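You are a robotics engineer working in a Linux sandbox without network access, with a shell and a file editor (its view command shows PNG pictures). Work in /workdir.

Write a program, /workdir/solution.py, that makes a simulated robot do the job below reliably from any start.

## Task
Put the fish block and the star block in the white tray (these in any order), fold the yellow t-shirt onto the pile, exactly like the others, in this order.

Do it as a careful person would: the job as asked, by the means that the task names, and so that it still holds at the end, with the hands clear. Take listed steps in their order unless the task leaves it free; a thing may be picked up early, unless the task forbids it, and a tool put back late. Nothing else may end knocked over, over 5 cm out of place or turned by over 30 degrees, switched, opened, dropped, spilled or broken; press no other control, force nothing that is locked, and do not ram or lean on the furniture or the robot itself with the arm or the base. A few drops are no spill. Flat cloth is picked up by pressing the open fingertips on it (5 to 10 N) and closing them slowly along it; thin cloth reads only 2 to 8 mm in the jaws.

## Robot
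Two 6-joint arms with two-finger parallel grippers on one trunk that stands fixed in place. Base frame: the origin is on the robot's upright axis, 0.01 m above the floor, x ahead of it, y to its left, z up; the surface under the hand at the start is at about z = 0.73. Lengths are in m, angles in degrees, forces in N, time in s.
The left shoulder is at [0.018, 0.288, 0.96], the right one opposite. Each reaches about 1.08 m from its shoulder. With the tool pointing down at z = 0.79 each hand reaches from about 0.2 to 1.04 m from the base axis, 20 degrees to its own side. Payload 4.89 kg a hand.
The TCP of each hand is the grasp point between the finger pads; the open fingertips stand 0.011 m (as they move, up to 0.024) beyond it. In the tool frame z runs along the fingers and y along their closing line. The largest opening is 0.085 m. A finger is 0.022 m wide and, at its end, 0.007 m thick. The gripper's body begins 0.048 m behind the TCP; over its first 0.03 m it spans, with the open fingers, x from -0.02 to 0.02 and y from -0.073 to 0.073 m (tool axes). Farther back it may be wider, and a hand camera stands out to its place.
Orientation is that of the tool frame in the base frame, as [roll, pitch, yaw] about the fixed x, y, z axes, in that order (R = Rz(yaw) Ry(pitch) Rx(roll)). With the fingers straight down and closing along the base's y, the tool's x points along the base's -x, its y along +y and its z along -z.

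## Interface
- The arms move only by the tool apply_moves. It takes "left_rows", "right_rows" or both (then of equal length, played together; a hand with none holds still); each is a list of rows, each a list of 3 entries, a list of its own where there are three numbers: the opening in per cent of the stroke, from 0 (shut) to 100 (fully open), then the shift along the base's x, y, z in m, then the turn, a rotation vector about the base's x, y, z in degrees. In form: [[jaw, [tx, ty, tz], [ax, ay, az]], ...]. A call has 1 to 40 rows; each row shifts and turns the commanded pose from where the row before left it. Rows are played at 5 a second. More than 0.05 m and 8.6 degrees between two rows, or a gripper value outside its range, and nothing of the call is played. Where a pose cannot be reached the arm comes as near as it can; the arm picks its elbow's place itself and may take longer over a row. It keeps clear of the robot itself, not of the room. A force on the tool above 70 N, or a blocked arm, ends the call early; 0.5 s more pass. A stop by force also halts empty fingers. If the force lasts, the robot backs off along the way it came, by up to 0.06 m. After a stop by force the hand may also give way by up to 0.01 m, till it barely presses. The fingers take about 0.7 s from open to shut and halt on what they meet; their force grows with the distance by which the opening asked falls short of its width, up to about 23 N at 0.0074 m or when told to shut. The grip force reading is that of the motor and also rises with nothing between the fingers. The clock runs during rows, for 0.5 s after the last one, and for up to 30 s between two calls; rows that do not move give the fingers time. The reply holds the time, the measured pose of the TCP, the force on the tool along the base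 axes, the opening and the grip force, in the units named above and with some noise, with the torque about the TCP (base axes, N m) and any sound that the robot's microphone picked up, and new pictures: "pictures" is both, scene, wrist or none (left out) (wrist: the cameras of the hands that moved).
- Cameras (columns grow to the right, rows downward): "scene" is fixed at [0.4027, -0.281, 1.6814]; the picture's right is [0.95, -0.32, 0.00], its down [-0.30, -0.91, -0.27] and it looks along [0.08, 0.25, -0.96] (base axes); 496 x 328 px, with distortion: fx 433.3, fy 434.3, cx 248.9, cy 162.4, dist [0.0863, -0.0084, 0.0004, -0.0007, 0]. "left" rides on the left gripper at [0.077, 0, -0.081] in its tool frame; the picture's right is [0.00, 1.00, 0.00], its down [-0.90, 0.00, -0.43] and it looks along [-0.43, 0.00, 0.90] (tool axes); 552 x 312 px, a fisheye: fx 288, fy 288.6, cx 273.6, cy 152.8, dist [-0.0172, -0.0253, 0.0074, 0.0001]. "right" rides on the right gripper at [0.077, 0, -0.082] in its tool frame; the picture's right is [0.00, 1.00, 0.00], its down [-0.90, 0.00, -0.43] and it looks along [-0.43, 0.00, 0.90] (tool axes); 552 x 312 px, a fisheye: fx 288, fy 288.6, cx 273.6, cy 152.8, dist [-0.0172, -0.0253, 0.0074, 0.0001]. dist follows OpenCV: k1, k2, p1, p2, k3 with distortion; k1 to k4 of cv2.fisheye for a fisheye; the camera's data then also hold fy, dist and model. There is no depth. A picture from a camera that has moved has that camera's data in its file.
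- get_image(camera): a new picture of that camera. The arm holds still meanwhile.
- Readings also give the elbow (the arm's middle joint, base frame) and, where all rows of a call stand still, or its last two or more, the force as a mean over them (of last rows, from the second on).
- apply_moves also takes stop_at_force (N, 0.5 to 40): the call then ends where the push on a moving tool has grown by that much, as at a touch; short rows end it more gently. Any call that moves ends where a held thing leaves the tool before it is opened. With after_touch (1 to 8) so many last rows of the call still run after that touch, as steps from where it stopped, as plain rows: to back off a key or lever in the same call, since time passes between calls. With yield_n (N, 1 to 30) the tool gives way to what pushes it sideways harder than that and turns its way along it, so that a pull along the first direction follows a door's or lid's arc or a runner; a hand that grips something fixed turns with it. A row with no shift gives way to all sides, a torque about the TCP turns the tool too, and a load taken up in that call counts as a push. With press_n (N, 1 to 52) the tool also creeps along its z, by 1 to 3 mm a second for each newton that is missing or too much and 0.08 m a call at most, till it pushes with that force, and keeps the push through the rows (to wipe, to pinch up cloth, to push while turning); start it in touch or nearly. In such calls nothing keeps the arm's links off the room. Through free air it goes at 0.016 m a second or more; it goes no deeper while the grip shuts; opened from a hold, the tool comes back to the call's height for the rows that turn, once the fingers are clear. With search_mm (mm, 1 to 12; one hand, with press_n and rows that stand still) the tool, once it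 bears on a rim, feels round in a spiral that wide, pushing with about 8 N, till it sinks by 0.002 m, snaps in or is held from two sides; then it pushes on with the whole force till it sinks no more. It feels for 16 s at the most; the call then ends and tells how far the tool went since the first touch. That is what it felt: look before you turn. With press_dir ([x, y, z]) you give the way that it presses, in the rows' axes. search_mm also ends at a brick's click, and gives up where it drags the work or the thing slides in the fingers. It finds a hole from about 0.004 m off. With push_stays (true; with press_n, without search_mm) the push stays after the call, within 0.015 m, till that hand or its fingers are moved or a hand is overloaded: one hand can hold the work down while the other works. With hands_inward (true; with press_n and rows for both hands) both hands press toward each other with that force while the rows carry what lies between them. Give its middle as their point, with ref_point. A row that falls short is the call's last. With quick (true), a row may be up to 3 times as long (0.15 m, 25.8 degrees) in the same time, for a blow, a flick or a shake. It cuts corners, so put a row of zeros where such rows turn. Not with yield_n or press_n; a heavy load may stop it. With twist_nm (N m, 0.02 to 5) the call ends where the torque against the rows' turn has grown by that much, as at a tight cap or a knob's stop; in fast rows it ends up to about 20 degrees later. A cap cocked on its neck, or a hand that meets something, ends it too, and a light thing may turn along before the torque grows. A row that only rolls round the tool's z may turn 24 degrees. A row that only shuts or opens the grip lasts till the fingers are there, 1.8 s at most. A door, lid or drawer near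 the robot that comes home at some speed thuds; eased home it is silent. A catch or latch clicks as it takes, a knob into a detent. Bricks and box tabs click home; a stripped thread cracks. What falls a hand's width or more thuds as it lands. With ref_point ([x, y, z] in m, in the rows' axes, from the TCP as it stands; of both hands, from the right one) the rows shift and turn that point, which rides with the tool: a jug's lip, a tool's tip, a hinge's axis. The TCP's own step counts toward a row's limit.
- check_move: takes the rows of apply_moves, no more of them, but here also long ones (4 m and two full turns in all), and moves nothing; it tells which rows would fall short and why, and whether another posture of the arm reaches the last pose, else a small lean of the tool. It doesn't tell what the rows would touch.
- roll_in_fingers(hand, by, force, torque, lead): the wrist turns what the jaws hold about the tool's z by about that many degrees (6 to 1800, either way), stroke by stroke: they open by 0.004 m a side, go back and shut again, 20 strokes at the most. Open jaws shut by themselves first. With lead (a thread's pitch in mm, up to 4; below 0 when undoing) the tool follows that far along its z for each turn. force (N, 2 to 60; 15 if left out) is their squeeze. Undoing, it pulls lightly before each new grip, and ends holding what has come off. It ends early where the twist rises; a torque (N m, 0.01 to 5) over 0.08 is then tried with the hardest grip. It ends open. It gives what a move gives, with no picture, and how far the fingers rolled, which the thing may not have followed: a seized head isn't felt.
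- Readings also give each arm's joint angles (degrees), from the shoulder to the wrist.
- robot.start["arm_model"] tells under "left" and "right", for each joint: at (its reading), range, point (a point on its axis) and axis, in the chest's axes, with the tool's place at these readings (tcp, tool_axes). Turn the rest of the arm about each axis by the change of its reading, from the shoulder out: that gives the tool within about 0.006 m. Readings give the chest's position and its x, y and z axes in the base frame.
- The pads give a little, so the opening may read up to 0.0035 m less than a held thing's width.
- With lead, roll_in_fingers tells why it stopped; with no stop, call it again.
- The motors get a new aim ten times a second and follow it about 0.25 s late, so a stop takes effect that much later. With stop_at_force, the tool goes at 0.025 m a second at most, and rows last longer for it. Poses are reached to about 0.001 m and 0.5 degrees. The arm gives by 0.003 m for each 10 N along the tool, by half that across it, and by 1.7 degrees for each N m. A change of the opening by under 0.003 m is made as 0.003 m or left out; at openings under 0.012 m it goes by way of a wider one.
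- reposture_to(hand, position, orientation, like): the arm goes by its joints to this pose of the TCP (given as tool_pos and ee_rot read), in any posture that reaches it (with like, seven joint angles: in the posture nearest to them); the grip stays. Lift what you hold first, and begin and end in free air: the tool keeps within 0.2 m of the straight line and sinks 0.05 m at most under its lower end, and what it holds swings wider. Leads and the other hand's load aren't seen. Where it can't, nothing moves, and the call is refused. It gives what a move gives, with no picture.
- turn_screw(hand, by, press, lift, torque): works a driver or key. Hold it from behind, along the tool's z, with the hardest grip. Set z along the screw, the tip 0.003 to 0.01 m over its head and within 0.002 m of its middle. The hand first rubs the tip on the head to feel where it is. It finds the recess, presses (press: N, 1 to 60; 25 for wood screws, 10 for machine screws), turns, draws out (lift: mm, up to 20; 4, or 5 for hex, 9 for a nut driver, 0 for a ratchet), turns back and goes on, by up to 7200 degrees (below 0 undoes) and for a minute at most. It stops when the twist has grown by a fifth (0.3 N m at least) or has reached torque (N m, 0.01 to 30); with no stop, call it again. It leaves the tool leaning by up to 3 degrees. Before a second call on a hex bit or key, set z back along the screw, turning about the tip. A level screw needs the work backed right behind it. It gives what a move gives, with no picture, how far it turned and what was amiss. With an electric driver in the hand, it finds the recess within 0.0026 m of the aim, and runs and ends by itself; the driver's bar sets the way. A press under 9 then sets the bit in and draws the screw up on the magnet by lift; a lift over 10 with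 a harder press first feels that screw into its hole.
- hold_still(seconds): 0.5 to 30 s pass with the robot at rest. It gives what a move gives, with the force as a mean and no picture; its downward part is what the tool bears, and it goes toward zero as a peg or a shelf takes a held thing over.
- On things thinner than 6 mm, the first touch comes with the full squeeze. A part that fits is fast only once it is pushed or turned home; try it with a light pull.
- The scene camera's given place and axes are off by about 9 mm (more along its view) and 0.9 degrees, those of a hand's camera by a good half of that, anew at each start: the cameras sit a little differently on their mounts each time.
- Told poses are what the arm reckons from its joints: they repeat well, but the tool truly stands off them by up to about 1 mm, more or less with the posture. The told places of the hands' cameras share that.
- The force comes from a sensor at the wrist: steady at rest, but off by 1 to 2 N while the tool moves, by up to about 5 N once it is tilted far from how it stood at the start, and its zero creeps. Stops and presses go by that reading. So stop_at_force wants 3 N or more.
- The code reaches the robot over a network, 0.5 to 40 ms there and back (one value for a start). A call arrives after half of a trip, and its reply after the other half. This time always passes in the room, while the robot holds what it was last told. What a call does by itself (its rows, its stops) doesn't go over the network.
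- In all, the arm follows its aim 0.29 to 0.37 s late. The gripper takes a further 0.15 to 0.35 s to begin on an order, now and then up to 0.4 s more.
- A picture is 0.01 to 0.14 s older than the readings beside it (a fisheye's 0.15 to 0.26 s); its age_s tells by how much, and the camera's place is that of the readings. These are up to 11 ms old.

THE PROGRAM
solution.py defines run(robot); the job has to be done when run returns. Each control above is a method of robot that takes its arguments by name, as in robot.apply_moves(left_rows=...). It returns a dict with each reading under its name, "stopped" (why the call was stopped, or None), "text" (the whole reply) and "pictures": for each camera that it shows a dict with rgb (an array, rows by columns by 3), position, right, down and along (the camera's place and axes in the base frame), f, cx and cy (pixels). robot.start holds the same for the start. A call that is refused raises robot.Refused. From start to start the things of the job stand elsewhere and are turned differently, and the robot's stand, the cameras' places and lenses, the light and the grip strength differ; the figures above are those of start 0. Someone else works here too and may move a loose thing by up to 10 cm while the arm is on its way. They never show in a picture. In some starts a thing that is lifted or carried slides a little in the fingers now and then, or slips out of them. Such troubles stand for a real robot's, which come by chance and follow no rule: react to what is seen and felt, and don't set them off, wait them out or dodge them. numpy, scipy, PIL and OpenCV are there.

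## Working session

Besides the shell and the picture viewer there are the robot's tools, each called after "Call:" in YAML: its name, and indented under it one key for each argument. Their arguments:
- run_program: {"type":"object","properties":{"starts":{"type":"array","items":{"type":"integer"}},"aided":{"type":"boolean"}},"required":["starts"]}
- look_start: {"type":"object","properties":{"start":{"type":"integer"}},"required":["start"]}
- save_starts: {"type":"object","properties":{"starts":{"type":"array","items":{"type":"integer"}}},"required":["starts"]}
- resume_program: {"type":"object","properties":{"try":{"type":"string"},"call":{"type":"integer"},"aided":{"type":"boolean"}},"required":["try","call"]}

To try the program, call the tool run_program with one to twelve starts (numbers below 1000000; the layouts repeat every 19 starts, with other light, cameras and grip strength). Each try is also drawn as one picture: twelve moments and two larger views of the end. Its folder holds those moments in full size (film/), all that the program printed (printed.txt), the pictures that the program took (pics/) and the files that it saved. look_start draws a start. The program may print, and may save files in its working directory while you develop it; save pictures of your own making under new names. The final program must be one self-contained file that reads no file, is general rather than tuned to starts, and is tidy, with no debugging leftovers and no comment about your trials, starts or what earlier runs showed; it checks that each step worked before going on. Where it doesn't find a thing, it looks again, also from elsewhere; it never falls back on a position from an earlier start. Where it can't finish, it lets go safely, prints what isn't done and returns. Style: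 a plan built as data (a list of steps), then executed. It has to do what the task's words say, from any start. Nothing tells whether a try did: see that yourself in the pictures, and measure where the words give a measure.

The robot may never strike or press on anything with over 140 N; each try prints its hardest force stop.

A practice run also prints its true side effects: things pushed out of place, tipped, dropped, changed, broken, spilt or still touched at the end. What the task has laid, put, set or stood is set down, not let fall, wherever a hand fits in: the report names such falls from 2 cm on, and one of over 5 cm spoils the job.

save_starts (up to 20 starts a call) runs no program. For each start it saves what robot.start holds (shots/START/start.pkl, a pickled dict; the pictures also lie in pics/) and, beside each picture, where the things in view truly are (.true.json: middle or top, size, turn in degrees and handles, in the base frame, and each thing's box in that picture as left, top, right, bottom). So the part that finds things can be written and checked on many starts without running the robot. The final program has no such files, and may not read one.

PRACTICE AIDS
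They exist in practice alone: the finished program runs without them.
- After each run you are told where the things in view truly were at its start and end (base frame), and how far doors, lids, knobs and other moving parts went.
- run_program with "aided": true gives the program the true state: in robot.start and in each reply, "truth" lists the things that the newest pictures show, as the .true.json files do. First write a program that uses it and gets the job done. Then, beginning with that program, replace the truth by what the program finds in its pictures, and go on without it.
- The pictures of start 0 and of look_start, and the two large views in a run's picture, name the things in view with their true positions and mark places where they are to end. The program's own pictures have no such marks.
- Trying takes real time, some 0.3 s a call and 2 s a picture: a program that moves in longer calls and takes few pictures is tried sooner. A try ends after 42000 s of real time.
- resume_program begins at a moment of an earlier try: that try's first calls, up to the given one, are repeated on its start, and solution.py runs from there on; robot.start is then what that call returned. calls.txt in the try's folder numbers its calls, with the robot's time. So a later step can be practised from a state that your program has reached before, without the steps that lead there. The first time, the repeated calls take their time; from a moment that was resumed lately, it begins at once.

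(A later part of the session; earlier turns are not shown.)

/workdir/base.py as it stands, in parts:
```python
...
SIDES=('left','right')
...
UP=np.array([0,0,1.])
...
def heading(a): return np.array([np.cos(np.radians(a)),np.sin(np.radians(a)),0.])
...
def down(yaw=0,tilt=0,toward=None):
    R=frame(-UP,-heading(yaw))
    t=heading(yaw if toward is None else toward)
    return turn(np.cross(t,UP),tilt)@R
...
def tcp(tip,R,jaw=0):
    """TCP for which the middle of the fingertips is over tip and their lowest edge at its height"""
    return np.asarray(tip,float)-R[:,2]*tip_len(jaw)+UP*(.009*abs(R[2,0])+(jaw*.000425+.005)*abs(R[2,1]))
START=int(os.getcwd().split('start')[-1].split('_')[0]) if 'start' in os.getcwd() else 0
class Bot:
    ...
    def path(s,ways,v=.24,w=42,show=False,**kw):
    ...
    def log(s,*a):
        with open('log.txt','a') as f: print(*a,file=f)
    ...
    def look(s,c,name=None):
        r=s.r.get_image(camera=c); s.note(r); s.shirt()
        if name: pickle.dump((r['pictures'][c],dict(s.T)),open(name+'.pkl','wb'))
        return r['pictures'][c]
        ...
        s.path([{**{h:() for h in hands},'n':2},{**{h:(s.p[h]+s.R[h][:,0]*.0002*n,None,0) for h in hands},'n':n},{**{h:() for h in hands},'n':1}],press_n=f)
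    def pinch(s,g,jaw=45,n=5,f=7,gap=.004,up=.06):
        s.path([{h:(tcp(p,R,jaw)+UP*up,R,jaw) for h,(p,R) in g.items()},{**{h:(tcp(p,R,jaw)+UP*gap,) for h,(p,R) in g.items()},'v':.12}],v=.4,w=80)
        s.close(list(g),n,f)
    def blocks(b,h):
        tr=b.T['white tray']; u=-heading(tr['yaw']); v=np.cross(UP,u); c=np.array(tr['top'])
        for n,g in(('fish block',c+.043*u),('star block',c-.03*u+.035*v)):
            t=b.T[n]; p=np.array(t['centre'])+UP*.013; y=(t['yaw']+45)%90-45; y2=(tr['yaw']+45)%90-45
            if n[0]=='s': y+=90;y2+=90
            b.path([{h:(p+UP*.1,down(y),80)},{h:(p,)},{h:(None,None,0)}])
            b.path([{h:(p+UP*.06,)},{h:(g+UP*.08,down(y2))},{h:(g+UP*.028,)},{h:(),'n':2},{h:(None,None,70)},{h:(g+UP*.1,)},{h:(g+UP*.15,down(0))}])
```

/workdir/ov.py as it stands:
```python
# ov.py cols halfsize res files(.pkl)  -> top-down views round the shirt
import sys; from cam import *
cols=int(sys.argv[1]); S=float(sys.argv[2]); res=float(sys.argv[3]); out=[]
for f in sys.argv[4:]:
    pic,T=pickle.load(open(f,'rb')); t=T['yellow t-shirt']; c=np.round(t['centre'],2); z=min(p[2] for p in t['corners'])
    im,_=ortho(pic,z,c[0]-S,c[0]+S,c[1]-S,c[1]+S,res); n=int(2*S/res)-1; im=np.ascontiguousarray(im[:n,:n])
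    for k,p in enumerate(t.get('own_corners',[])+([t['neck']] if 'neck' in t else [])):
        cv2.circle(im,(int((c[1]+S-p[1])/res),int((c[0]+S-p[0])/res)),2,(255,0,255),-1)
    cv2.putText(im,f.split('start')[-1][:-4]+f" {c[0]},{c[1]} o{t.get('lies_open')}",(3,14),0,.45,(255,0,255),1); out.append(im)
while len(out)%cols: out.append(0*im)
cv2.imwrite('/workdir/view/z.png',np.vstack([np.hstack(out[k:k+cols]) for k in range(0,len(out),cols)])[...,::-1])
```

Call:
run_program:
  starts: [62,100,119,157,176,214]
  aided: true

```text
start 62: the program ran to its end; ended at 44 s after 17 calls; force stops 0; side effects: none; picture: runs/010_start62/film.png
truly, at the start (base frame, m): fish block middle [0.512, 0.181, 0.752], turned 179.0 degrees; white tray top [0.47, 0.035, 0.742], turned -179.0 degrees; star block middle [0.383, 0.163, 0.752], turned 156.0 degrees; yellow t-shirt middle [0.469, -0.171, 0.772], its own corners (two of the hem, then the upper outer ends) [[0.438, -0.074, 0.741], [0.434, -0.166, 0.739], [0.397, -0.24, 0.742], [0.565, -0.137, 0.739]], the middle of its top edge [0.51, -0.266, 0.749], 23% lying open; print block tray middle [0.47, 0.035, 0.743], turned -179.0 degrees; boat block middle [0.426, -0.001, 0.756], turned -179.0 degrees
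truly, at the end (base frame, m): fish block middle [0.599, 0.151, 0.752], turned 159.0 degrees; white tray top [0.47, 0.035, 0.742], turned -179.0 degrees; star block middle [0.439, 0.065, 0.756], turned -178.0 degrees; yellow t-shirt middle [0.494, 0.322, 0.744], its own corners (two of the hem, then the upper outer ends) [[0.653, 0.476, 0.739], [0.674, 0.207, 0.74], [0.425, 0.103, 0.759], [0.411, 0.528, 0.749]], the middle of its top edge [0.489, 0.313, 0.745], 72% lying open; boat block middle [0.426, -0.001, 0.756], turned -179.0 degrees

start 100: the program ran to its end; ended at 52 s after 17 calls; force stops 0; side effects: none; picture: runs/010_start100/film.png
truly, at the start (base frame, m): fish block middle [0.512, 0.181, 0.762], turned 179.0 degrees; white tray top [0.47, 0.035, 0.752], turned -179.0 degrees; star block middle [0.383, 0.163, 0.762], turned 156.0 degrees; yellow t-shirt middle [0.469, -0.171, 0.782], its own corners (two of the hem, then the upper outer ends) [[0.438, -0.074, 0.751], [0.434, -0.166, 0.749], [0.397, -0.24, 0.752], [0.565, -0.137, 0.749]], the middle of its top edge [0.51, -0.266, 0.759], 23% lying open; boat block middle [0.426, -0.001, 0.766], turned -179.0 degrees; print block tray middle [0.47, 0.035, 0.753], turned -179.0 degrees
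truly, at the end (base frame, m): fish block middle [0.513, 0.036, 0.766], turned -179.0 degrees; white tray top [0.47, 0.035, 0.752], turned -179.0 degrees; star block middle [0.44, 0.068, 0.766], turned -179.0 degrees; yellow t-shirt middle [0.499, 0.343, 0.755], its own corners (two of the hem, then the upper outer ends) [[0.665, 0.482, 0.75], [0.664, 0.198, 0.757], [0.429, 0.12, 0.759], [0.419, 0.55, 0.748]], the middle of its top edge [0.506, 0.338, 0.754], 70% lying open; boat block middle [0.426, -0.001, 0.766], turned -179.0 degrees

start 119: the program ran to its end; ended at 49 s after 17 calls; force stops 0; side effects: none; picture: runs/010_start119/film.png
truly, at the start (base frame, m): fish block middle [0.512, 0.181, 0.753], turned 179.0 degrees; white tray top [0.47, 0.035, 0.743], turned -179.0 degrees; star block middle [0.383, 0.163, 0.753], turned 156.0 degrees; yellow t-shirt middle [0.469, -0.171, 0.773], its own corners (two of the hem, then the upper outer ends) [[0.438, -0.074, 0.742], [0.434, -0.166, 0.74], [0.397, -0.24, 0.743], [0.565, -0.137, 0.74]], the middle of its top edge [0.51, -0.266, 0.75], 23% lying open; print block tray middle [0.47, 0.035, 0.744], turned -179.0 degrees; boat block middle [0.426, -0.001, 0.757], turned -179.0 degrees
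truly, at the end (base frame, m): fish block middle [0.513, 0.036, 0.757], turned -179.0 degrees; white tray top [0.47, 0.035, 0.743], turned -179.0 degrees; star block middle [0.439, 0.069, 0.757], turned -179.0 degrees; yellow t-shirt middle [0.62, 0.355, 0.745], its own corners (two of the hem, then the upper outer ends) [[0.431, 0.484, 0.742], [0.457, 0.195, 0.744], [0.738, 0.149, 0.743], [0.692, 0.554, 0.717]], the middle of its top edge [0.657, 0.349, 0.741], 78% lying open; boat block middle [0.426, -0.001, 0.757], turned -179.0 degrees

start 157: the program ran to its end; ended at 53 s after 17 calls; force stops 0; side effects: none; picture: runs/010_start157/film.png
truly, at the start (base frame, m): fish block middle [0.512, 0.181, 0.745], turned 179.0 degrees; white tray top [0.47, 0.035, 0.735], turned -179.0 degrees; star block middle [0.383, 0.163, 0.745], turned 156.0 degrees; yellow t-shirt middle [0.469, -0.171, 0.765], its own corners (two of the hem, then the upper outer ends) [[0.438, -0.074, 0.734], [0.434, -0.166, 0.732], [0.397, -0.24, 0.735], [0.565, -0.137, 0.732]], the middle of its top edge [0.51, -0.266, 0.742], 23% lying open; print block tray middle [0.47, 0.035, 0.736], turned -179.0 degrees; boat block middle [0.426, -0.001, 0.749], turned -179.0 degrees
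truly, at the end (base frame, m): fish block middle [0.513, 0.035, 0.749], turned -179.0 degrees; white tray top [0.47, 0.035, 0.735], turned -179.0 degrees; star block middle [0.375, 0.182, 0.745], turned 155.0 degrees; yellow t-shirt middle [0.655, 0.338, 0.739], its own corners (two of the hem, then the upper outer ends) [[0.504, 0.479, 0.734], [0.507, 0.199, 0.742], [0.663, 0.121, 0.74], [0.659, 0.541, 0.738]], the middle of its top edge [0.762, 0.334, 0.733], 66% lying open; boat block middle [0.426, -0.001, 0.749], turned -179.0 degrees

start 176: the program ran to its end; ended at 45 s after 17 calls; force stops 0; side effects: none; picture: runs/010_start176/film.png
truly, at the start (base frame, m): fish block middle [0.512, 0.181, 0.745], turned 179.0 degrees; white tray top [0.47, 0.035, 0.735], turned -179.0 degrees; star block middle [0.383, 0.163, 0.745], turned 156.0 degrees; yellow t-shirt middle [0.469, -0.171, 0.764], its own corners (two of the hem, then the upper outer ends) [[0.438, -0.074, 0.734], [0.434, -0.166, 0.732], [0.397, -0.24, 0.735], [0.565, -0.137, 0.732]], the middle of its top edge [0.51, -0.266, 0.741], 23% lying open; boat block middle [0.426, -0.001, 0.749], turned -179.0 degrees; print block tray middle [0.47, 0.035, 0.736], turned -179.0 degrees
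truly, at the end (base frame, m): fish block middle [0.514, 0.036, 0.749], turned -179.0 degrees; white tray top [0.47, 0.035, 0.735], turned -179.0 degrees; star block middle [0.439, 0.069, 0.749], turned -179.0 degrees; yellow t-shirt middle [0.678, 0.337, 0.738], its own corners (two of the hem, then the upper outer ends) [[0.508, 0.478, 0.734], [0.513, 0.196, 0.733], [0.731, 0.113, 0.741], [0.71, 0.54, 0.736]], the middle of its top edge [0.811, 0.333, 0.732], 78% lying open; boat block middle [0.426, -0.001, 0.749], turned -179.0 degrees

start 214: the program ran to its end; ended at 57 s after 17 calls; force stops 0; side effects: none; picture: runs/010_start214/film.png
truly, at the start (base frame, m): fish block middle [0.512, 0.181, 0.754], turned 179.0 degrees; white tray top [0.47, 0.035, 0.744], turned -179.0 degrees; star block middle [0.383, 0.163, 0.754], turned 156.0 degrees; yellow t-shirt middle [0.469, -0.171, 0.773], its own corners (two of the hem, then the upper outer ends) [[0.438, -0.074, 0.743], [0.434, -0.166, 0.741], [0.397, -0.24, 0.744], [0.565, -0.137, 0.741]], the middle of its top edge [0.51, -0.266, 0.75], 23% lying open; boat block middle [0.426, -0.001, 0.758], turned -179.0 degrees; print block tray middle [0.47, 0.035, 0.745], turned -179.0 degrees
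truly, at the end (base frame, m): fish block middle [0.513, 0.035, 0.758], turned -179.0 degrees; white tray top [0.47, 0.035, 0.744], turned -179.0 degrees; star block middle [0.44, 0.069, 0.758], turned -179.0 degrees; yellow t-shirt middle [0.647, 0.338, 0.748], its own corners (two of the hem, then the upper outer ends) [[0.527, 0.48, 0.742], [0.535, 0.195, 0.742], [0.649, 0.111, 0.75], [0.643, 0.547, 0.739]], the middle of its top edge [0.729, 0.334, 0.742], 54% lying open; boat block middle [0.426, -0.001, 0.758], turned -179.0 degrees
```

```bash
cd /workdir; cat runs/010_start62/log.txt | tail -n +6 | cut -c1-220; python3 ov.py 3 .28 .0012 $(ls -v runs/010_*/flat.pkl)
```

```text
t=23.1 (sim 4.4 real 3) l [0.5697, -0.1403, 0.9366] err 1 F [-1.2, 0.5, 1.2] w 0.0381 r [0.4023, -0.2385, 0.9377] err 1 F [-0.5, -0.2, -0.7] w 0.0384
t=24.9 (sim 1.8 real 7) l [0.5752, -0.1379, 0.7684] err 1 F [-1.4, 0.9, 0.4] w 0.0377 r [0.3989, -0.2423, 0.7684] err 1 F [-1.4, -0.2, -1.3] w 0.0384
t=27.6 (sim 2.7 real 32) l [0.5739, -0.138, 0.7641] err 6 F [0.5, 1.3, 7.4] w 0.002 r [0.3992, -0.2408, 0.764] err 5 F [-2.0, -0.7, 6.4] w 0.0024
t=30.9 (sim 3.3 real 44) l [0.5498, 0.0496, 1.1671] err 3 F [-0.7, -0.3, -0.9] w 0.002 r [0.4505, -0.2995, 1.1675] err 3 F [-0.3, 1.2, -0.6] w 0.0024
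ODD ['right hand out of reach, approached as far as the arm can: row 11 (row 11: joint 3 at its end (1 is at the shoulder); short by 0.045 m and 0.0 degrees)'] ['stopped', 'text', 't', 'right hand out of reach, approache
t=33.9 (sim 3.0 real 33) l [0.7604, 0.5165, 1.1419] err 85 F [-1.0, -4.1, 0.8] w 0.002 r [0.7239, 0.0435, 1.1437] err 113 F [-0.7, 5.0, -0.7] w 0.0024
  shirt [[0.742, 0.421, 0.87], [0.724, 0.157, 0.869], [0.722, 0.042, 1.12], [0.758, 0.513, 1.111]] neck [0.788, 0.273, 1.073] open 0.24 top 1.135
t=37.7 (sim 3.8 real 41) l [0.42, 0.572, 0.7785] err 0 F [0.0, -0.2, -0.3] w 0.002 r [0.4201, 0.0964, 0.7779] err 2 F [-0.1, 1.7, -0.7] w 0.0024
  shirt [[0.667, 0.476, 0.739], [0.667, 0.208, 0.742], [0.42, 0.107, 0.756], [0.43, 0.559, 0.752]] neck [0.489, 0.33, 0.744] open 0.71 top 0.778
  shirt [[0.667, 0.476, 0.739], [0.667, 0.208, 0.742], [0.42, 0.107, 0.756], [0.43, 0.559, 0.752]] neck [0.489, 0.33, 0.744] open 0.71 top 0.778
t=39.9 (sim 2.2 real 13) l [0.4201, 0.5719, 0.8789] err 1 F [0.7, 0.9, -0.5] w 0.034 r [0.4203, 0.0962, 0.878] err 2 F [-0.8, 0.0, -1.3] w 0.0343
t=41.7 (sim 1.8 real 1) r [0.4005, -0.3014, 1.0496] err 2 F [0.3, -0.1, -1.0] w 0.0343
t=43.8 (sim 2.1 real 2) l [0.5765, 0.3322, 1.1372] err 1 F [-1.9, -0.3, 0.7] w 0.0853
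  shirt [[0.653, 0.476, 0.739], [0.674, 0.207, 0.74], [0.425, 0.103, 0.759], [0.411, 0.528, 0.749]] neck [0.489, 0.313, 0.745] open 0.72 top 0.772
```

View /workdir/view/z.png

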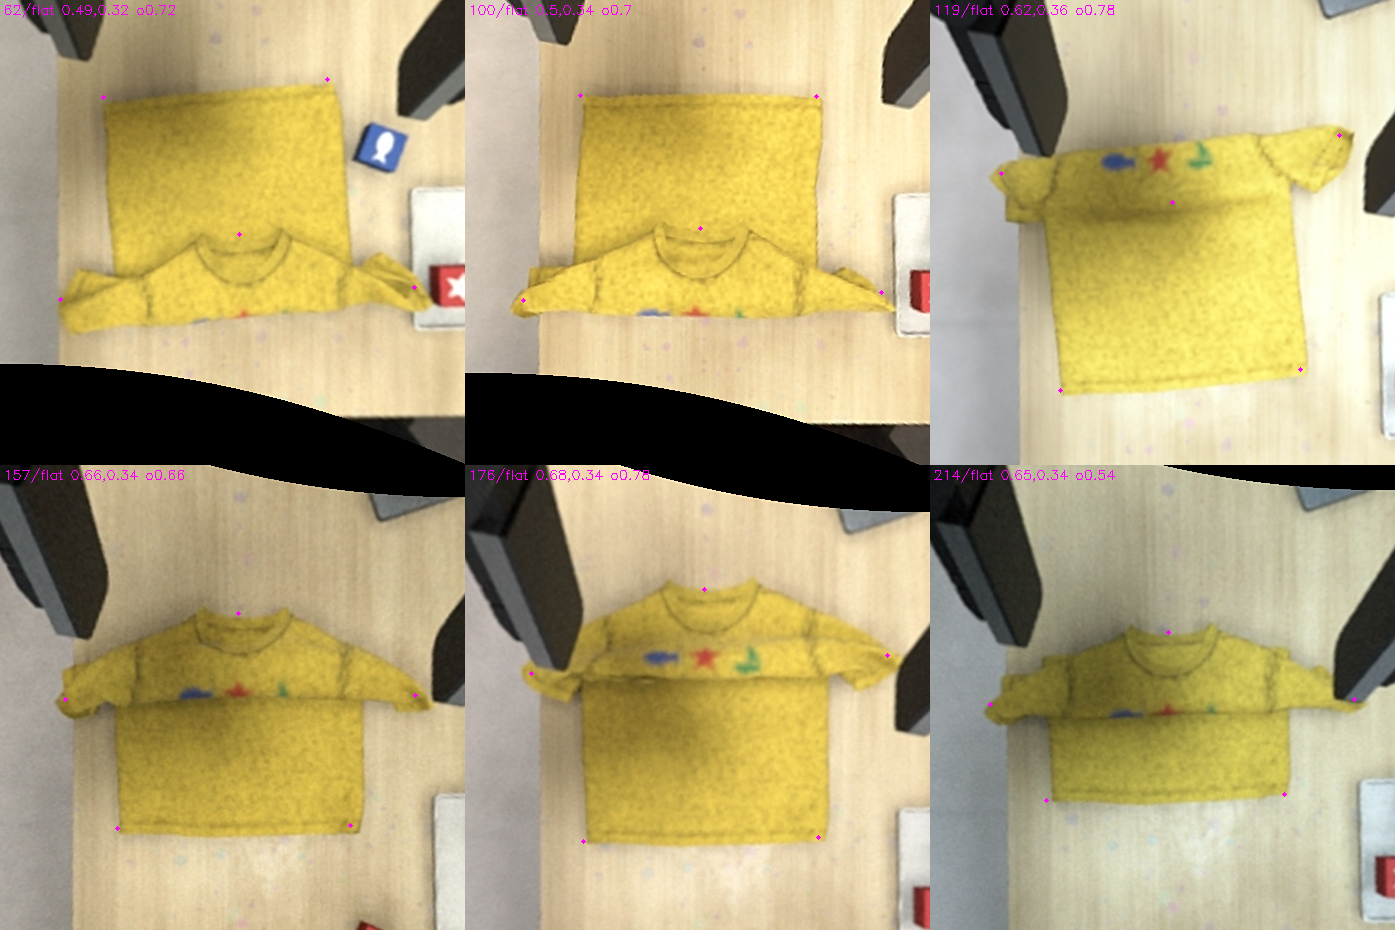

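```bash
cd /workdir
python3 - <<'E'
s=open('base.py').read()
a=s.index("    def blocks(")
s=s[:a]+'''    def blocks(b,h):
        tr=b.T['white tray']; u=-heading(tr['yaw']); v=np.cross(UP,u); c=np.array(tr['top'])
        for n,g in(('fish block',c+.043*u),('star block',c-.03*u+.035*v))*3:
            t=b.T[n]; p=np.array(t['centre'])+UP*.011; y=(t['yaw']+45)%90-45; y2=(tr['yaw']+45)%90-45
            if np.linalg.norm((p-g)[:2])<.03: continue
            if n[0]=='s': y-=90;y2-=90
            b.path([{h:(p+UP*.1,down(y),80)},{h:(p,)},{h:(None,None,0)}])
            b.path([{h:(p+UP*.02,)},{h:(g+UP*.041,down(y2))},{h:(g+UP*.026,)},{h:(),'n':2},{h:(None,None,70)},{h:(g+UP*.1,)},{h:(g+[-.05,.1,.25],down(0))}],pictures='wrist')
    def drop(b,hands,up=.08,jaw=35):
        b.path([{h:(None,None,jaw) for h in hands},{h:(b.p[h]+UP*up,) for h in hands}])
    def own(b,z):
        t=b.T['yellow t-shirt']; oc=np.array(t['own_corners']+[t['neck']]); oc[:,2]=z; return oc
'''
s=s.replace("def pinch(s,g,jaw=45,n=5","def pinch(s,g,jaw=45,n=1")
open('base.py','w').write(s)
E
cat > e.py <<'E'
def run(robot):
    b=Bot(robot); K=START//19; z=b.T['fish block']['foot_top_z'][0]; b.log('K',K,z)
    b.blocks('left'); b.log('BLOCKS DONE')
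    oc=b.own(z); y0=.335
    def both(x,h,RL,RR,W=.425,y=y0,**k): return {'left':(tcp([x,y+W/2,z+h],RL),RL),'right':(tcp([x,y-W/2,z+h],RR),RR),**k}
    def top(name,x=.55):
        b.path([{'right':([.4,-.1,.95],down())}],v=.6,w=90)
        b.top('left',np.array([x,y0,z]),name,.5)
    A=oc[3]+[.005,-.003,0]; B=oc[2]+[.006,.002,0]
    RA=down(-90,15,-150); RB=down(0,15,45)
    if K in(6,7):
        B=oc[0]+[-.003,-.012,0]; RB=down(0,15,0)
        if K==7: A=A+[-.03,.03,0]
        b.path([{'left':(A+[0,0,.2],RA,45),'right':([.33,-.35,1.0],RB,40)}])
        b.pinch({'left':(A,RA)},up=.12)
        b.path([{'left':(A+[.1,.03,.1],down(-90)),'right':(B+[-.03,0,.2],)}])
        b.pinch({'right':(B,RB)},jaw=40,up=.12)
        RL,RR=down(-60),down(30)
        b.path([{'left':(A+[.1,.05,.3],),'right':(B+[0,-.05,.3],)},both(.55,.48,RL,RR,.27,0),both(.33,.48,RL,RR,.28 if K==6 else .23,.28)]); b.look('scene')
        W=.28 if K==6 else .23
        b.path([both(.36,.38,RL,RR,W,.28),both(.55,.15,RL,RR,W,.28),both(.72,.015,RL,RR,W,.28)],v=.2)
        b.drop(SIDES); top('s2'); return
    b.path([{'left':([.62,.15,1.0],RA,45),'right':(B+[0,-.1,.25],RB,45)},{'left':(A+[0,0,.2],RA,45),'right':(B+[0,0,.2],RB,45)}])
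    b.pinch({'left':(A,RA),'right':(B,RB)},up=.12)
    RL,RR=down(-30),down(50)
    lift=[{'left':(A+[0.02,.02,.25],),'right':(B+[-.02,-.02,.25],)},{'left':([.55,.05,1.14],RL),'right':([.45,-.3,1.14],RR)}]
    if K<4:
        b.path(lift+[both(.38,.36,RL,RR),both(.38,.29,RL,RR),both(.55,.11,RL,RR),both(.55,.08,RL,RR),both(.50,.01,RL,RR)])
        b.drop(SIDES); top('s1')
        N=b.own(z)[4]
        w,dx,yl,yl2={0:(.125,-.05,-90,-90),1:(.095,-.035,-90,-90),2:(.095,-.035,0,-90),3:(.095,-.035,0,-160)}[K]
        RL,RR=down(yl),down(-yl)
        b.pinch({'left':(N+[dx,w,0],RL),'right':(N+[dx,-w,0],RR)})
        RL2,RR2=down(yl2),down(-yl2); W=2*w
        b.path([both(.55,.2,RL,RR,W),both(.66,.38,RL2,RR2,W)]); b.look('scene')
        b.path([both(.64,.33,RL2,RR2,W),both(.48,.12,RL2,RR2,W),both(.32,.012,RL2,RR2,W)],v=.2)
        b.drop(SIDES); top('s2',.5)
    else:
        b.path(lift+[both(.66,.36,RL,RR),both(.66,.29,RL,RR),both(.52,.11,RL,RR),both(.38,.01,RL,RR)])
        b.drop(SIDES); top('s1')
        oc=b.own(z)
        if K in(4,5):
            yl={4:-90,5:0}[K]; RL,RR=down(yl),down(-yl)
            b.pinch({'left':(oc[0]+[-.012,-.012,0],RL),'right':(oc[1]+[-.012,.012,0],RR)}); W=.26
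            b.path([both(.5,.2,RL,RR,W),both(.33,.39,RL,RR,W)]); b.look('scene')
            b.path([both(.36,.33,RL,RR,W),both(.52,.12,RL,RR,W),both(.69,.012,RL,RR,W)],v=.2)
            b.drop(SIDES); top('s2',.5)
        else:
            R=down(-90); p=oc[4]+[-.008,0,{8:.004,9:.002}[K]]; h='left'
            b.path([{h:(tcp(p,R)+UP*.05,R,45)},{h:(tcp(p,R),),'v':.1},{h:(),'n':2},{h:(None,None,0)}]); b.look('left')
            b.path([{h:(tcp(p+[-.05,0,.06],R),)},{h:(tcp(p+[-.13,0,.06],R),)},{h:(tcp(p+[-.19,0,.005],R),)}],v=.15)
            b.drop([h]); top('s2',.5)
E
cat base.py e.py > solution.py
```

```text
(no output)
```

Call:
run_program:
  starts: [5,24,43,62,81,100,119,138,157,176]
  aided: true

```text
start 5: the program ran to its end; ended at 56 s after 21 calls; force stops 0; side effects: none; picture: runs/011_start5/film.png
truly, at the start (base frame, m): fish block middle [0.512, 0.181, 0.746], turned 179.0 degrees; white tray top [0.47, 0.035, 0.736], turned -179.0 degrees; star block middle [0.383, 0.163, 0.746], turned 156.0 degrees; yellow t-shirt middle [0.469, -0.171, 0.765], its own corners (two of the hem, then the upper outer ends) [[0.438, -0.074, 0.735], [0.434, -0.166, 0.733], [0.397, -0.24, 0.736], [0.565, -0.137, 0.733]], the middle of its top edge [0.51, -0.266, 0.742], 23% lying open
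truly, at the end (base frame, m): fish block middle [0.518, 0.024, 0.75], turned 177.0 degrees; white tray top [0.475, 0.027, 0.736], turned 177.0 degrees; star block middle [0.447, 0.064, 0.75], turned 176.0 degrees; yellow t-shirt middle [0.639, 0.375, 0.754], its own corners (two of the hem, then the upper outer ends) [[0.627, 0.512, 0.733], [0.601, 0.259, 0.737], [0.649, 0.181, 0.745], [0.69, 0.529, 0.736]], the middle of its top edge [0.666, 0.347, 0.773], 27% lying open; boat block middle [0.428, -0.006, 0.75], turned 177.0 degrees; print block tray middle [0.475, 0.027, 0.737], turned 177.0 degrees

start 24: the program ran to its end; ended at 60 s after 21 calls; force stops 0; side effects: none; picture: runs/011_start24/film.png
truly, at the start (base frame, m): fish block middle [0.512, 0.181, 0.764], turned 179.0 degrees; white tray top [0.47, 0.035, 0.754], turned -179.0 degrees; star block middle [0.383, 0.163, 0.764], turned 156.0 degrees; yellow t-shirt middle [0.469, -0.171, 0.783], its own corners (two of the hem, then the upper outer ends) [[0.438, -0.074, 0.753], [0.434, -0.166, 0.751], [0.397, -0.24, 0.754], [0.565, -0.137, 0.751]], the middle of its top edge [0.51, -0.266, 0.76], 23% lying open; print block tray middle [0.47, 0.035, 0.755], turned -179.0 degrees; boat block middle [0.426, -0.001, 0.768], turned -179.0 degrees
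truly, at the end (base frame, m): fish block middle [0.517, 0.029, 0.768], turned 178.0 degrees; white tray top [0.473, 0.03, 0.754], turned 178.0 degrees; star block middle [0.445, 0.066, 0.768], turned 178.0 degrees; yellow t-shirt middle [0.615, 0.368, 0.771], its own corners (two of the hem, then the upper outer ends) [[0.579, 0.523, 0.751], [0.569, 0.235, 0.751], [0.614, 0.187, 0.764], [0.689, 0.493, 0.756]], the middle of its top edge [0.627, 0.38, 0.805], 28% lying open; boat block middle [0.427, -0.003, 0.768], turned 178.0 degrees; print block tray middle [0.473, 0.03, 0.755], turned 178.0 degrees

start 43: the program ran to its end; ended at 65 s after 21 calls; force stops 0; side effects: none; picture: runs/011_start43/film.png
truly, at the start (base frame, m): fish block middle [0.512, 0.181, 0.763], turned 179.0 degrees; white tray top [0.47, 0.035, 0.753], turned -179.0 degrees; star block middle [0.383, 0.163, 0.763], turned 156.0 degrees; yellow t-shirt middle [0.469, -0.171, 0.783], its own corners (two of the hem, then the upper outer ends) [[0.438, -0.074, 0.753], [0.434, -0.166, 0.751], [0.397, -0.24, 0.753], [0.565, -0.137, 0.75]], the middle of its top edge [0.51, -0.266, 0.76], 23% lying open; print block tray middle [0.47, 0.035, 0.755], turned -179.0 degrees; boat block middle [0.426, -0.001, 0.767], turned -179.0 degrees
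truly, at the end (base frame, m): fish block middle [0.512, 0.031, 0.767], turned 179.0 degrees; white tray top [0.469, 0.032, 0.753], turned 180.0 degrees; star block middle [0.44, 0.067, 0.767], turned 179.0 degrees; yellow t-shirt middle [0.607, 0.384, 0.77], its own corners (two of the hem, then the upper outer ends) [[0.542, 0.487, 0.764], [0.544, 0.245, 0.761], [0.631, 0.232, 0.75], [0.67, 0.506, 0.75]], the middle of its top edge [0.667, 0.387, 0.76], 33% lying open; boat block middle [0.424, -0.003, 0.767], turned 180.0 degrees; print block tray middle [0.469, 0.032, 0.755], turned 180.0 degrees

start 62: the program ran to its end; ended at 64 s after 21 calls; force stops 0; side effects: none; picture: runs/011_start62/film.png
truly, at the start (base frame, m): fish block middle [0.512, 0.181, 0.752], turned 179.0 degrees; white tray top [0.47, 0.035, 0.742], turned -179.0 degrees; star block middle [0.383, 0.163, 0.752], turned 156.0 degrees; yellow t-shirt middle [0.469, -0.171, 0.772], its own corners (two of the hem, then the upper outer ends) [[0.438, -0.074, 0.741], [0.434, -0.166, 0.739], [0.397, -0.24, 0.742], [0.565, -0.137, 0.739]], the middle of its top edge [0.51, -0.266, 0.749], 23% lying open; print block tray middle [0.47, 0.035, 0.743], turned -179.0 degrees; boat block middle [0.426, -0.001, 0.756], turned -179.0 degrees
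truly, at the end (base frame, m): fish block middle [0.516, 0.028, 0.756], turned 178.0 degrees; white tray top [0.472, 0.029, 0.742], turned 178.0 degrees; star block middle [0.444, 0.065, 0.756], turned 178.0 degrees; yellow t-shirt middle [0.567, 0.074, 0.761], its own corners (two of the hem, then the upper outer ends) [[0.557, 0.02, 0.795], [0.621, 0.081, 0.773], [0.583, 0.152, 0.739], [0.521, -0.063, 0.739]], the middle of its top edge [0.551, 0.07, 0.762], 29% lying open; boat block middle [0.426, -0.004, 0.756], turned 178.0 degrees; print block tray middle [0.472, 0.029, 0.743], turned 178.0 degrees

start 81: the program ran to its end; ended at 59 s after 21 calls; force stops 0; side effects: none; picture: runs/011_start81/film.png
truly, at the start (base frame, m): fish block middle [0.512, 0.181, 0.762], turned 179.0 degrees; white tray top [0.47, 0.035, 0.753], turned -179.0 degrees; star block middle [0.383, 0.163, 0.762], turned 156.0 degrees; yellow t-shirt middle [0.469, -0.171, 0.782], its own corners (two of the hem, then the upper outer ends) [[0.438, -0.074, 0.752], [0.434, -0.166, 0.75], [0.397, -0.24, 0.753], [0.565, -0.137, 0.75]], the middle of its top edge [0.51, -0.266, 0.759], 23% lying open; print block tray middle [0.47, 0.035, 0.754], turned -179.0 degrees; boat block middle [0.426, -0.001, 0.766], turned -179.0 degrees
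truly, at the end (base frame, m): fish block middle [0.522, 0.028, 0.766], turned -179.0 degrees; white tray top [0.478, 0.028, 0.753], turned -179.0 degrees; star block middle [0.447, 0.062, 0.766], turned -179.0 degrees; yellow t-shirt middle [0.523, 0.334, 0.753], its own corners (two of the hem, then the upper outer ends) [[0.708, 0.475, 0.751], [0.712, 0.19, 0.752], [0.436, 0.181, 0.753], [0.458, 0.485, 0.758]], the middle of its top edge [0.348, 0.339, 0.75], 91% lying open; boat block middle [0.433, -0.008, 0.766], turned -179.0 degrees; print block tray middle [0.478, 0.028, 0.754], turned -179.0 degrees

start 100: the program ran to its end; ended at 72 s after 23 calls; force stops 0; side effects: none; picture: runs/011_start100/film.png
truly, at the start (base frame, m): fish block middle [0.512, 0.181, 0.762], turned 179.0 degrees; white tray top [0.47, 0.035, 0.752], turned -179.0 degrees; star block middle [0.383, 0.163, 0.762], turned 156.0 degrees; yellow t-shirt middle [0.469, -0.171, 0.782], its own corners (two of the hem, then the upper outer ends) [[0.438, -0.074, 0.751], [0.434, -0.166, 0.749], [0.397, -0.24, 0.752], [0.565, -0.137, 0.749]], the middle of its top edge [0.51, -0.266, 0.759], 23% lying open; boat block middle [0.426, -0.001, 0.766], turned -179.0 degrees; print block tray middle [0.47, 0.035, 0.753], turned -179.0 degrees
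truly, at the end (base frame, m): fish block middle [0.522, 0.028, 0.766], turned -179.0 degrees; white tray top [0.478, 0.027, 0.752], turned -179.0 degrees; star block middle [0.449, 0.061, 0.766], turned -179.0 degrees; yellow t-shirt middle [0.506, 0.336, 0.752], its own corners (two of the hem, then the upper outer ends) [[0.701, 0.482, 0.75], [0.704, 0.2, 0.76], [0.415, 0.204, 0.753], [0.42, 0.491, 0.758]], the middle of its top edge [0.331, 0.328, 0.75], 93% lying open; boat block middle [0.434, -0.008, 0.766], turned -179.0 degrees; print block tray middle [0.478, 0.027, 0.753], turned -179.0 degrees

start 119: the program ran to its end; ended at 48 s after 17 calls; force stops 0; side effects: none; picture: runs/011_start119/film.png
truly, at the start (base frame, m): fish block middle [0.512, 0.181, 0.753], turned 179.0 degrees; white tray top [0.47, 0.035, 0.743], turned -179.0 degrees; star block middle [0.383, 0.163, 0.753], turned 156.0 degrees; yellow t-shirt middle [0.469, -0.171, 0.773], its own corners (two of the hem, then the upper outer ends) [[0.438, -0.074, 0.742], [0.434, -0.166, 0.74], [0.397, -0.24, 0.743], [0.565, -0.137, 0.74]], the middle of its top edge [0.51, -0.266, 0.75], 23% lying open; print block tray middle [0.47, 0.035, 0.744], turned -179.0 degrees; boat block middle [0.426, -0.001, 0.757], turned -179.0 degrees
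truly, at the end (base frame, m): fish block middle [0.513, 0.036, 0.757], turned -179.0 degrees; white tray top [0.47, 0.035, 0.743], turned -179.0 degrees; star block middle [0.439, 0.069, 0.757], turned -179.0 degrees; yellow t-shirt middle [0.567, 0.285, 0.748], its own corners (two of the hem, then the upper outer ends) [[0.695, 0.13, 0.747], [0.495, 0.12, 0.741], [0.37, 0.273, 0.74], [0.722, 0.419, 0.74]], the middle of its top edge [0.525, 0.42, 0.744], 76% lying open; boat block middle [0.426, -0.001, 0.757], turned -179.0 degrees; print block tray middle [0.47, 0.035, 0.744], turned -179.0 degrees

start 138: the program ran to its end; ended at 58 s after 19 calls; force stops 0; side effects: none; picture: runs/011_start138/film.png
truly, at the start (base frame, m): fish block middle [0.512, 0.181, 0.746], turned 179.0 degrees; white tray top [0.47, 0.035, 0.737], turned -179.0 degrees; star block middle [0.383, 0.163, 0.746], turned 156.0 degrees; yellow t-shirt middle [0.469, -0.171, 0.766], its own corners (two of the hem, then the upper outer ends) [[0.438, -0.074, 0.736], [0.434, -0.166, 0.734], [0.397, -0.24, 0.736], [0.565, -0.137, 0.733]], the middle of its top edge [0.51, -0.266, 0.743], 23% lying open; print block tray middle [0.47, 0.035, 0.738], turned -179.0 degrees; boat block middle [0.426, -0.001, 0.75], turned -179.0 degrees
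truly, at the end (base frame, m): fish block middle [0.512, 0.035, 0.75], turned -179.0 degrees; white tray top [0.47, 0.035, 0.737], turned -179.0 degrees; star block middle [0.439, 0.07, 0.75], turned -179.0 degrees; yellow t-shirt middle [0.586, 0.287, 0.741], its own corners (two of the hem, then the upper outer ends) [[0.695, 0.186, 0.745], [0.548, 0.114, 0.76], [0.36, 0.295, 0.735], [0.701, 0.396, 0.733]], the middle of its top edge [0.53, 0.398, 0.734], 73% lying open; boat block middle [0.426, -0.001, 0.75], turned -179.0 degrees; print block tray middle [0.47, 0.035, 0.738], turned -179.0 degrees

start 157: the program ran to its end; ended at 55 s after 19 calls; force stops 0; side effects: none; picture: runs/011_start157/film.png
truly, at the start (base frame, m): fish block middle [0.512, 0.181, 0.745], turned 179.0 degrees; white tray top [0.47, 0.035, 0.735], turned -179.0 degrees; star block middle [0.383, 0.163, 0.745], turned 156.0 degrees; yellow t-shirt middle [0.469, -0.171, 0.765], its own corners (two of the hem, then the upper outer ends) [[0.438, -0.074, 0.734], [0.434, -0.166, 0.732], [0.397, -0.24, 0.735], [0.565, -0.137, 0.732]], the middle of its top edge [0.51, -0.266, 0.742], 23% lying open; print block tray middle [0.47, 0.035, 0.736], turned -179.0 degrees; boat block middle [0.426, -0.001, 0.749], turned -179.0 degrees
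truly, at the end (base frame, m): fish block middle [0.52, 0.028, 0.749], turned -179.0 degrees; white tray top [0.477, 0.028, 0.735], turned -179.0 degrees; star block middle [0.446, 0.062, 0.749], turned -179.0 degrees; yellow t-shirt middle [0.366, 0.341, 0.746], its own corners (two of the hem, then the upper outer ends) [[0.481, 0.467, 0.733], [0.482, 0.235, 0.734], [0.366, 0.126, 0.737], [0.37, 0.535, 0.747]], the middle of its top edge [0.284, 0.336, 0.757], 46% lying open; boat block middle [0.433, -0.008, 0.749], turned -179.0 degrees; print block tray middle [0.477, 0.028, 0.736], turned -179.0 degrees

start 176: the program ran to its end; ended at 70 s after 21 calls; force stops 0; side effects: none; picture: runs/011_start176/film.png
truly, at the start (base frame, m): fish block middle [0.512, 0.181, 0.745], turned 179.0 degrees; white tray top [0.47, 0.035, 0.735], turned -179.0 degrees; star block middle [0.383, 0.163, 0.745], turned 156.0 degrees; yellow t-shirt middle [0.469, -0.171, 0.764], its own corners (two of the hem, then the upper outer ends) [[0.438, -0.074, 0.734], [0.434, -0.166, 0.732], [0.397, -0.24, 0.735], [0.565, -0.137, 0.732]], the middle of its top edge [0.51, -0.266, 0.741], 23% lying open; boat block middle [0.426, -0.001, 0.749], turned -179.0 degrees; print block tray middle [0.47, 0.035, 0.736], turned -179.0 degrees
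truly, at the end (base frame, m): fish block middle [0.52, 0.03, 0.749], turned -179.0 degrees; white tray top [0.477, 0.029, 0.735], turned -179.0 degrees; star block middle [0.446, 0.064, 0.749], turned -179.0 degrees; yellow t-shirt middle [0.369, 0.339, 0.746], its own corners (two of the hem, then the upper outer ends) [[0.482, 0.456, 0.732], [0.481, 0.236, 0.741], [0.368, 0.127, 0.738], [0.38, 0.53, 0.745]], the middle of its top edge [0.285, 0.333, 0.746], 44% lying open; boat block middle [0.432, -0.007, 0.749], turned -179.0 degrees; print block tray middle [0.477, 0.029, 0.736], turned -179.0 degrees
```

```bash
cd /workdir; grep -E "ODD|STOP" runs/011_*/log.txt | cut -c1-220; python3 ov.py 4 .27 .0013 $(ls -v runs/011_*/s2.pkl)
```

```text
runs/011_start157/log.txt:ODD ["left hand out of reach, approached as far as the arm can: row 8 (row 8: the arm would meet the robot's body; short by 0.017 m and 0.0 degrees)"] ['stopped', 'text', 't', 'left hand out of 
runs/011_start176/log.txt:ODD ["left hand out of reach, approached as far as the arm can: row 8 (row 8: the arm would meet the robot's body; short by 0.012 m and 0.0 degrees)"] ['stopped', 'text', 't', 'left hand out of 
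runs/011_start24/log.txt:ODD ['right hand out of reach, approached as far as the arm can: row 8 (row 8: joint 3 at its end (1 is at the shoulder); short by 0.023 m and 0.0 degrees)'] ['stopped', 'text', 't', 'right hand 
runs/011_start24/log.txt:ODD ['right hand out of reach, approached as far as the arm can: row 1 (row 1: joint 3 at its end (1 is at the shoulder); short by 0.026 m and 0.0 degrees)'] ['stopped', 'text', 't', 'right hand 
runs/011_start24/log.txt:ODD ['right hand out of reach, approached as far as the arm can: row 2 (row 2: joint 3 at its end (1 is at the shoulder); short by 0.031 m and 0.0 degrees)'] ['stopped', 'text', 't', 'right hand 
runs/011_start43/log.txt:ODD ['right hand out of reach, approached as far as the arm can: row 11 (row 11: joint 3 at its end (1 is at the shoulder); short by 0.012 m and 5.0 degrees)'] ['stopped', 'text', 't', 'right han
runs/011_start43/log.txt:ODD ['right hand out of reach, approached as far as the arm can: row 1 (row 1: joint 3 at its end (1 is at the shoulder); short by 0.006 m and 4.0 degrees)'] ['stopped', 'text', 't', 'right hand 
runs/011_start43/log.txt:ODD ['right hand out of reach, approached as far as the arm can: row 2 (row 2: joint 3 at its end (1 is at the shoulder); short by 0.042 m and 1.0 degrees)'] ['stopped', 'text', 't', 'right hand 
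runs/011_start5/log.txt:ODD ['right hand out of reach, approached as far as the arm can: row 9 (row 9: joint 3 at its end (1 is at the shoulder); short by 0.023 m and 0.0 degrees)'] ['stopped', 'text', 't', 'right hand o
runs/011_start5/log.txt:ODD ['right hand out of reach, approached as far as the arm can: row 1 (row 1: joint 3 at its end (1 is at the shoulder); short by 0.016 m and 0.0 degrees)'] ['stopped', 'text', 't', 'right hand o
runs/011_start5/log.txt:ODD ['right hand out of reach, approached as far as the arm can: row 2 (row 2: joint 3 at its end (1 is at the shoulder); short by 0.036 m and 0.0 degrees)'] ['stopped', 'text', 't', 'right hand o
runs/011_start62/log.txt:ODD ['right hand out of reach, approached as far as the arm can: row 17 (row 17: joint 3 at its end (1 is at the shoulder); short by 0.012 m and 8.0 degrees)'] ['stopped', 'text', 't', 'right han
runs/011_start62/log.txt:ODD ['right hand out of reach, approached as far as the arm can: row 2 (row 2: joint 3 at its end (1 is at the shoulder); short by 0.007 m and 8.0 degrees)'] ['stopped', 'text', 't', 'right hand 
runs/011_start62/log.txt:ODD ['right hand out of reach, approached as far as the arm can: row 2 (row 2: joint 3 at its end (1 is at the shoulder); short by 0.041 m and 1.0 degrees)'] ['stopped', 'text', 't', 'right hand 
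```

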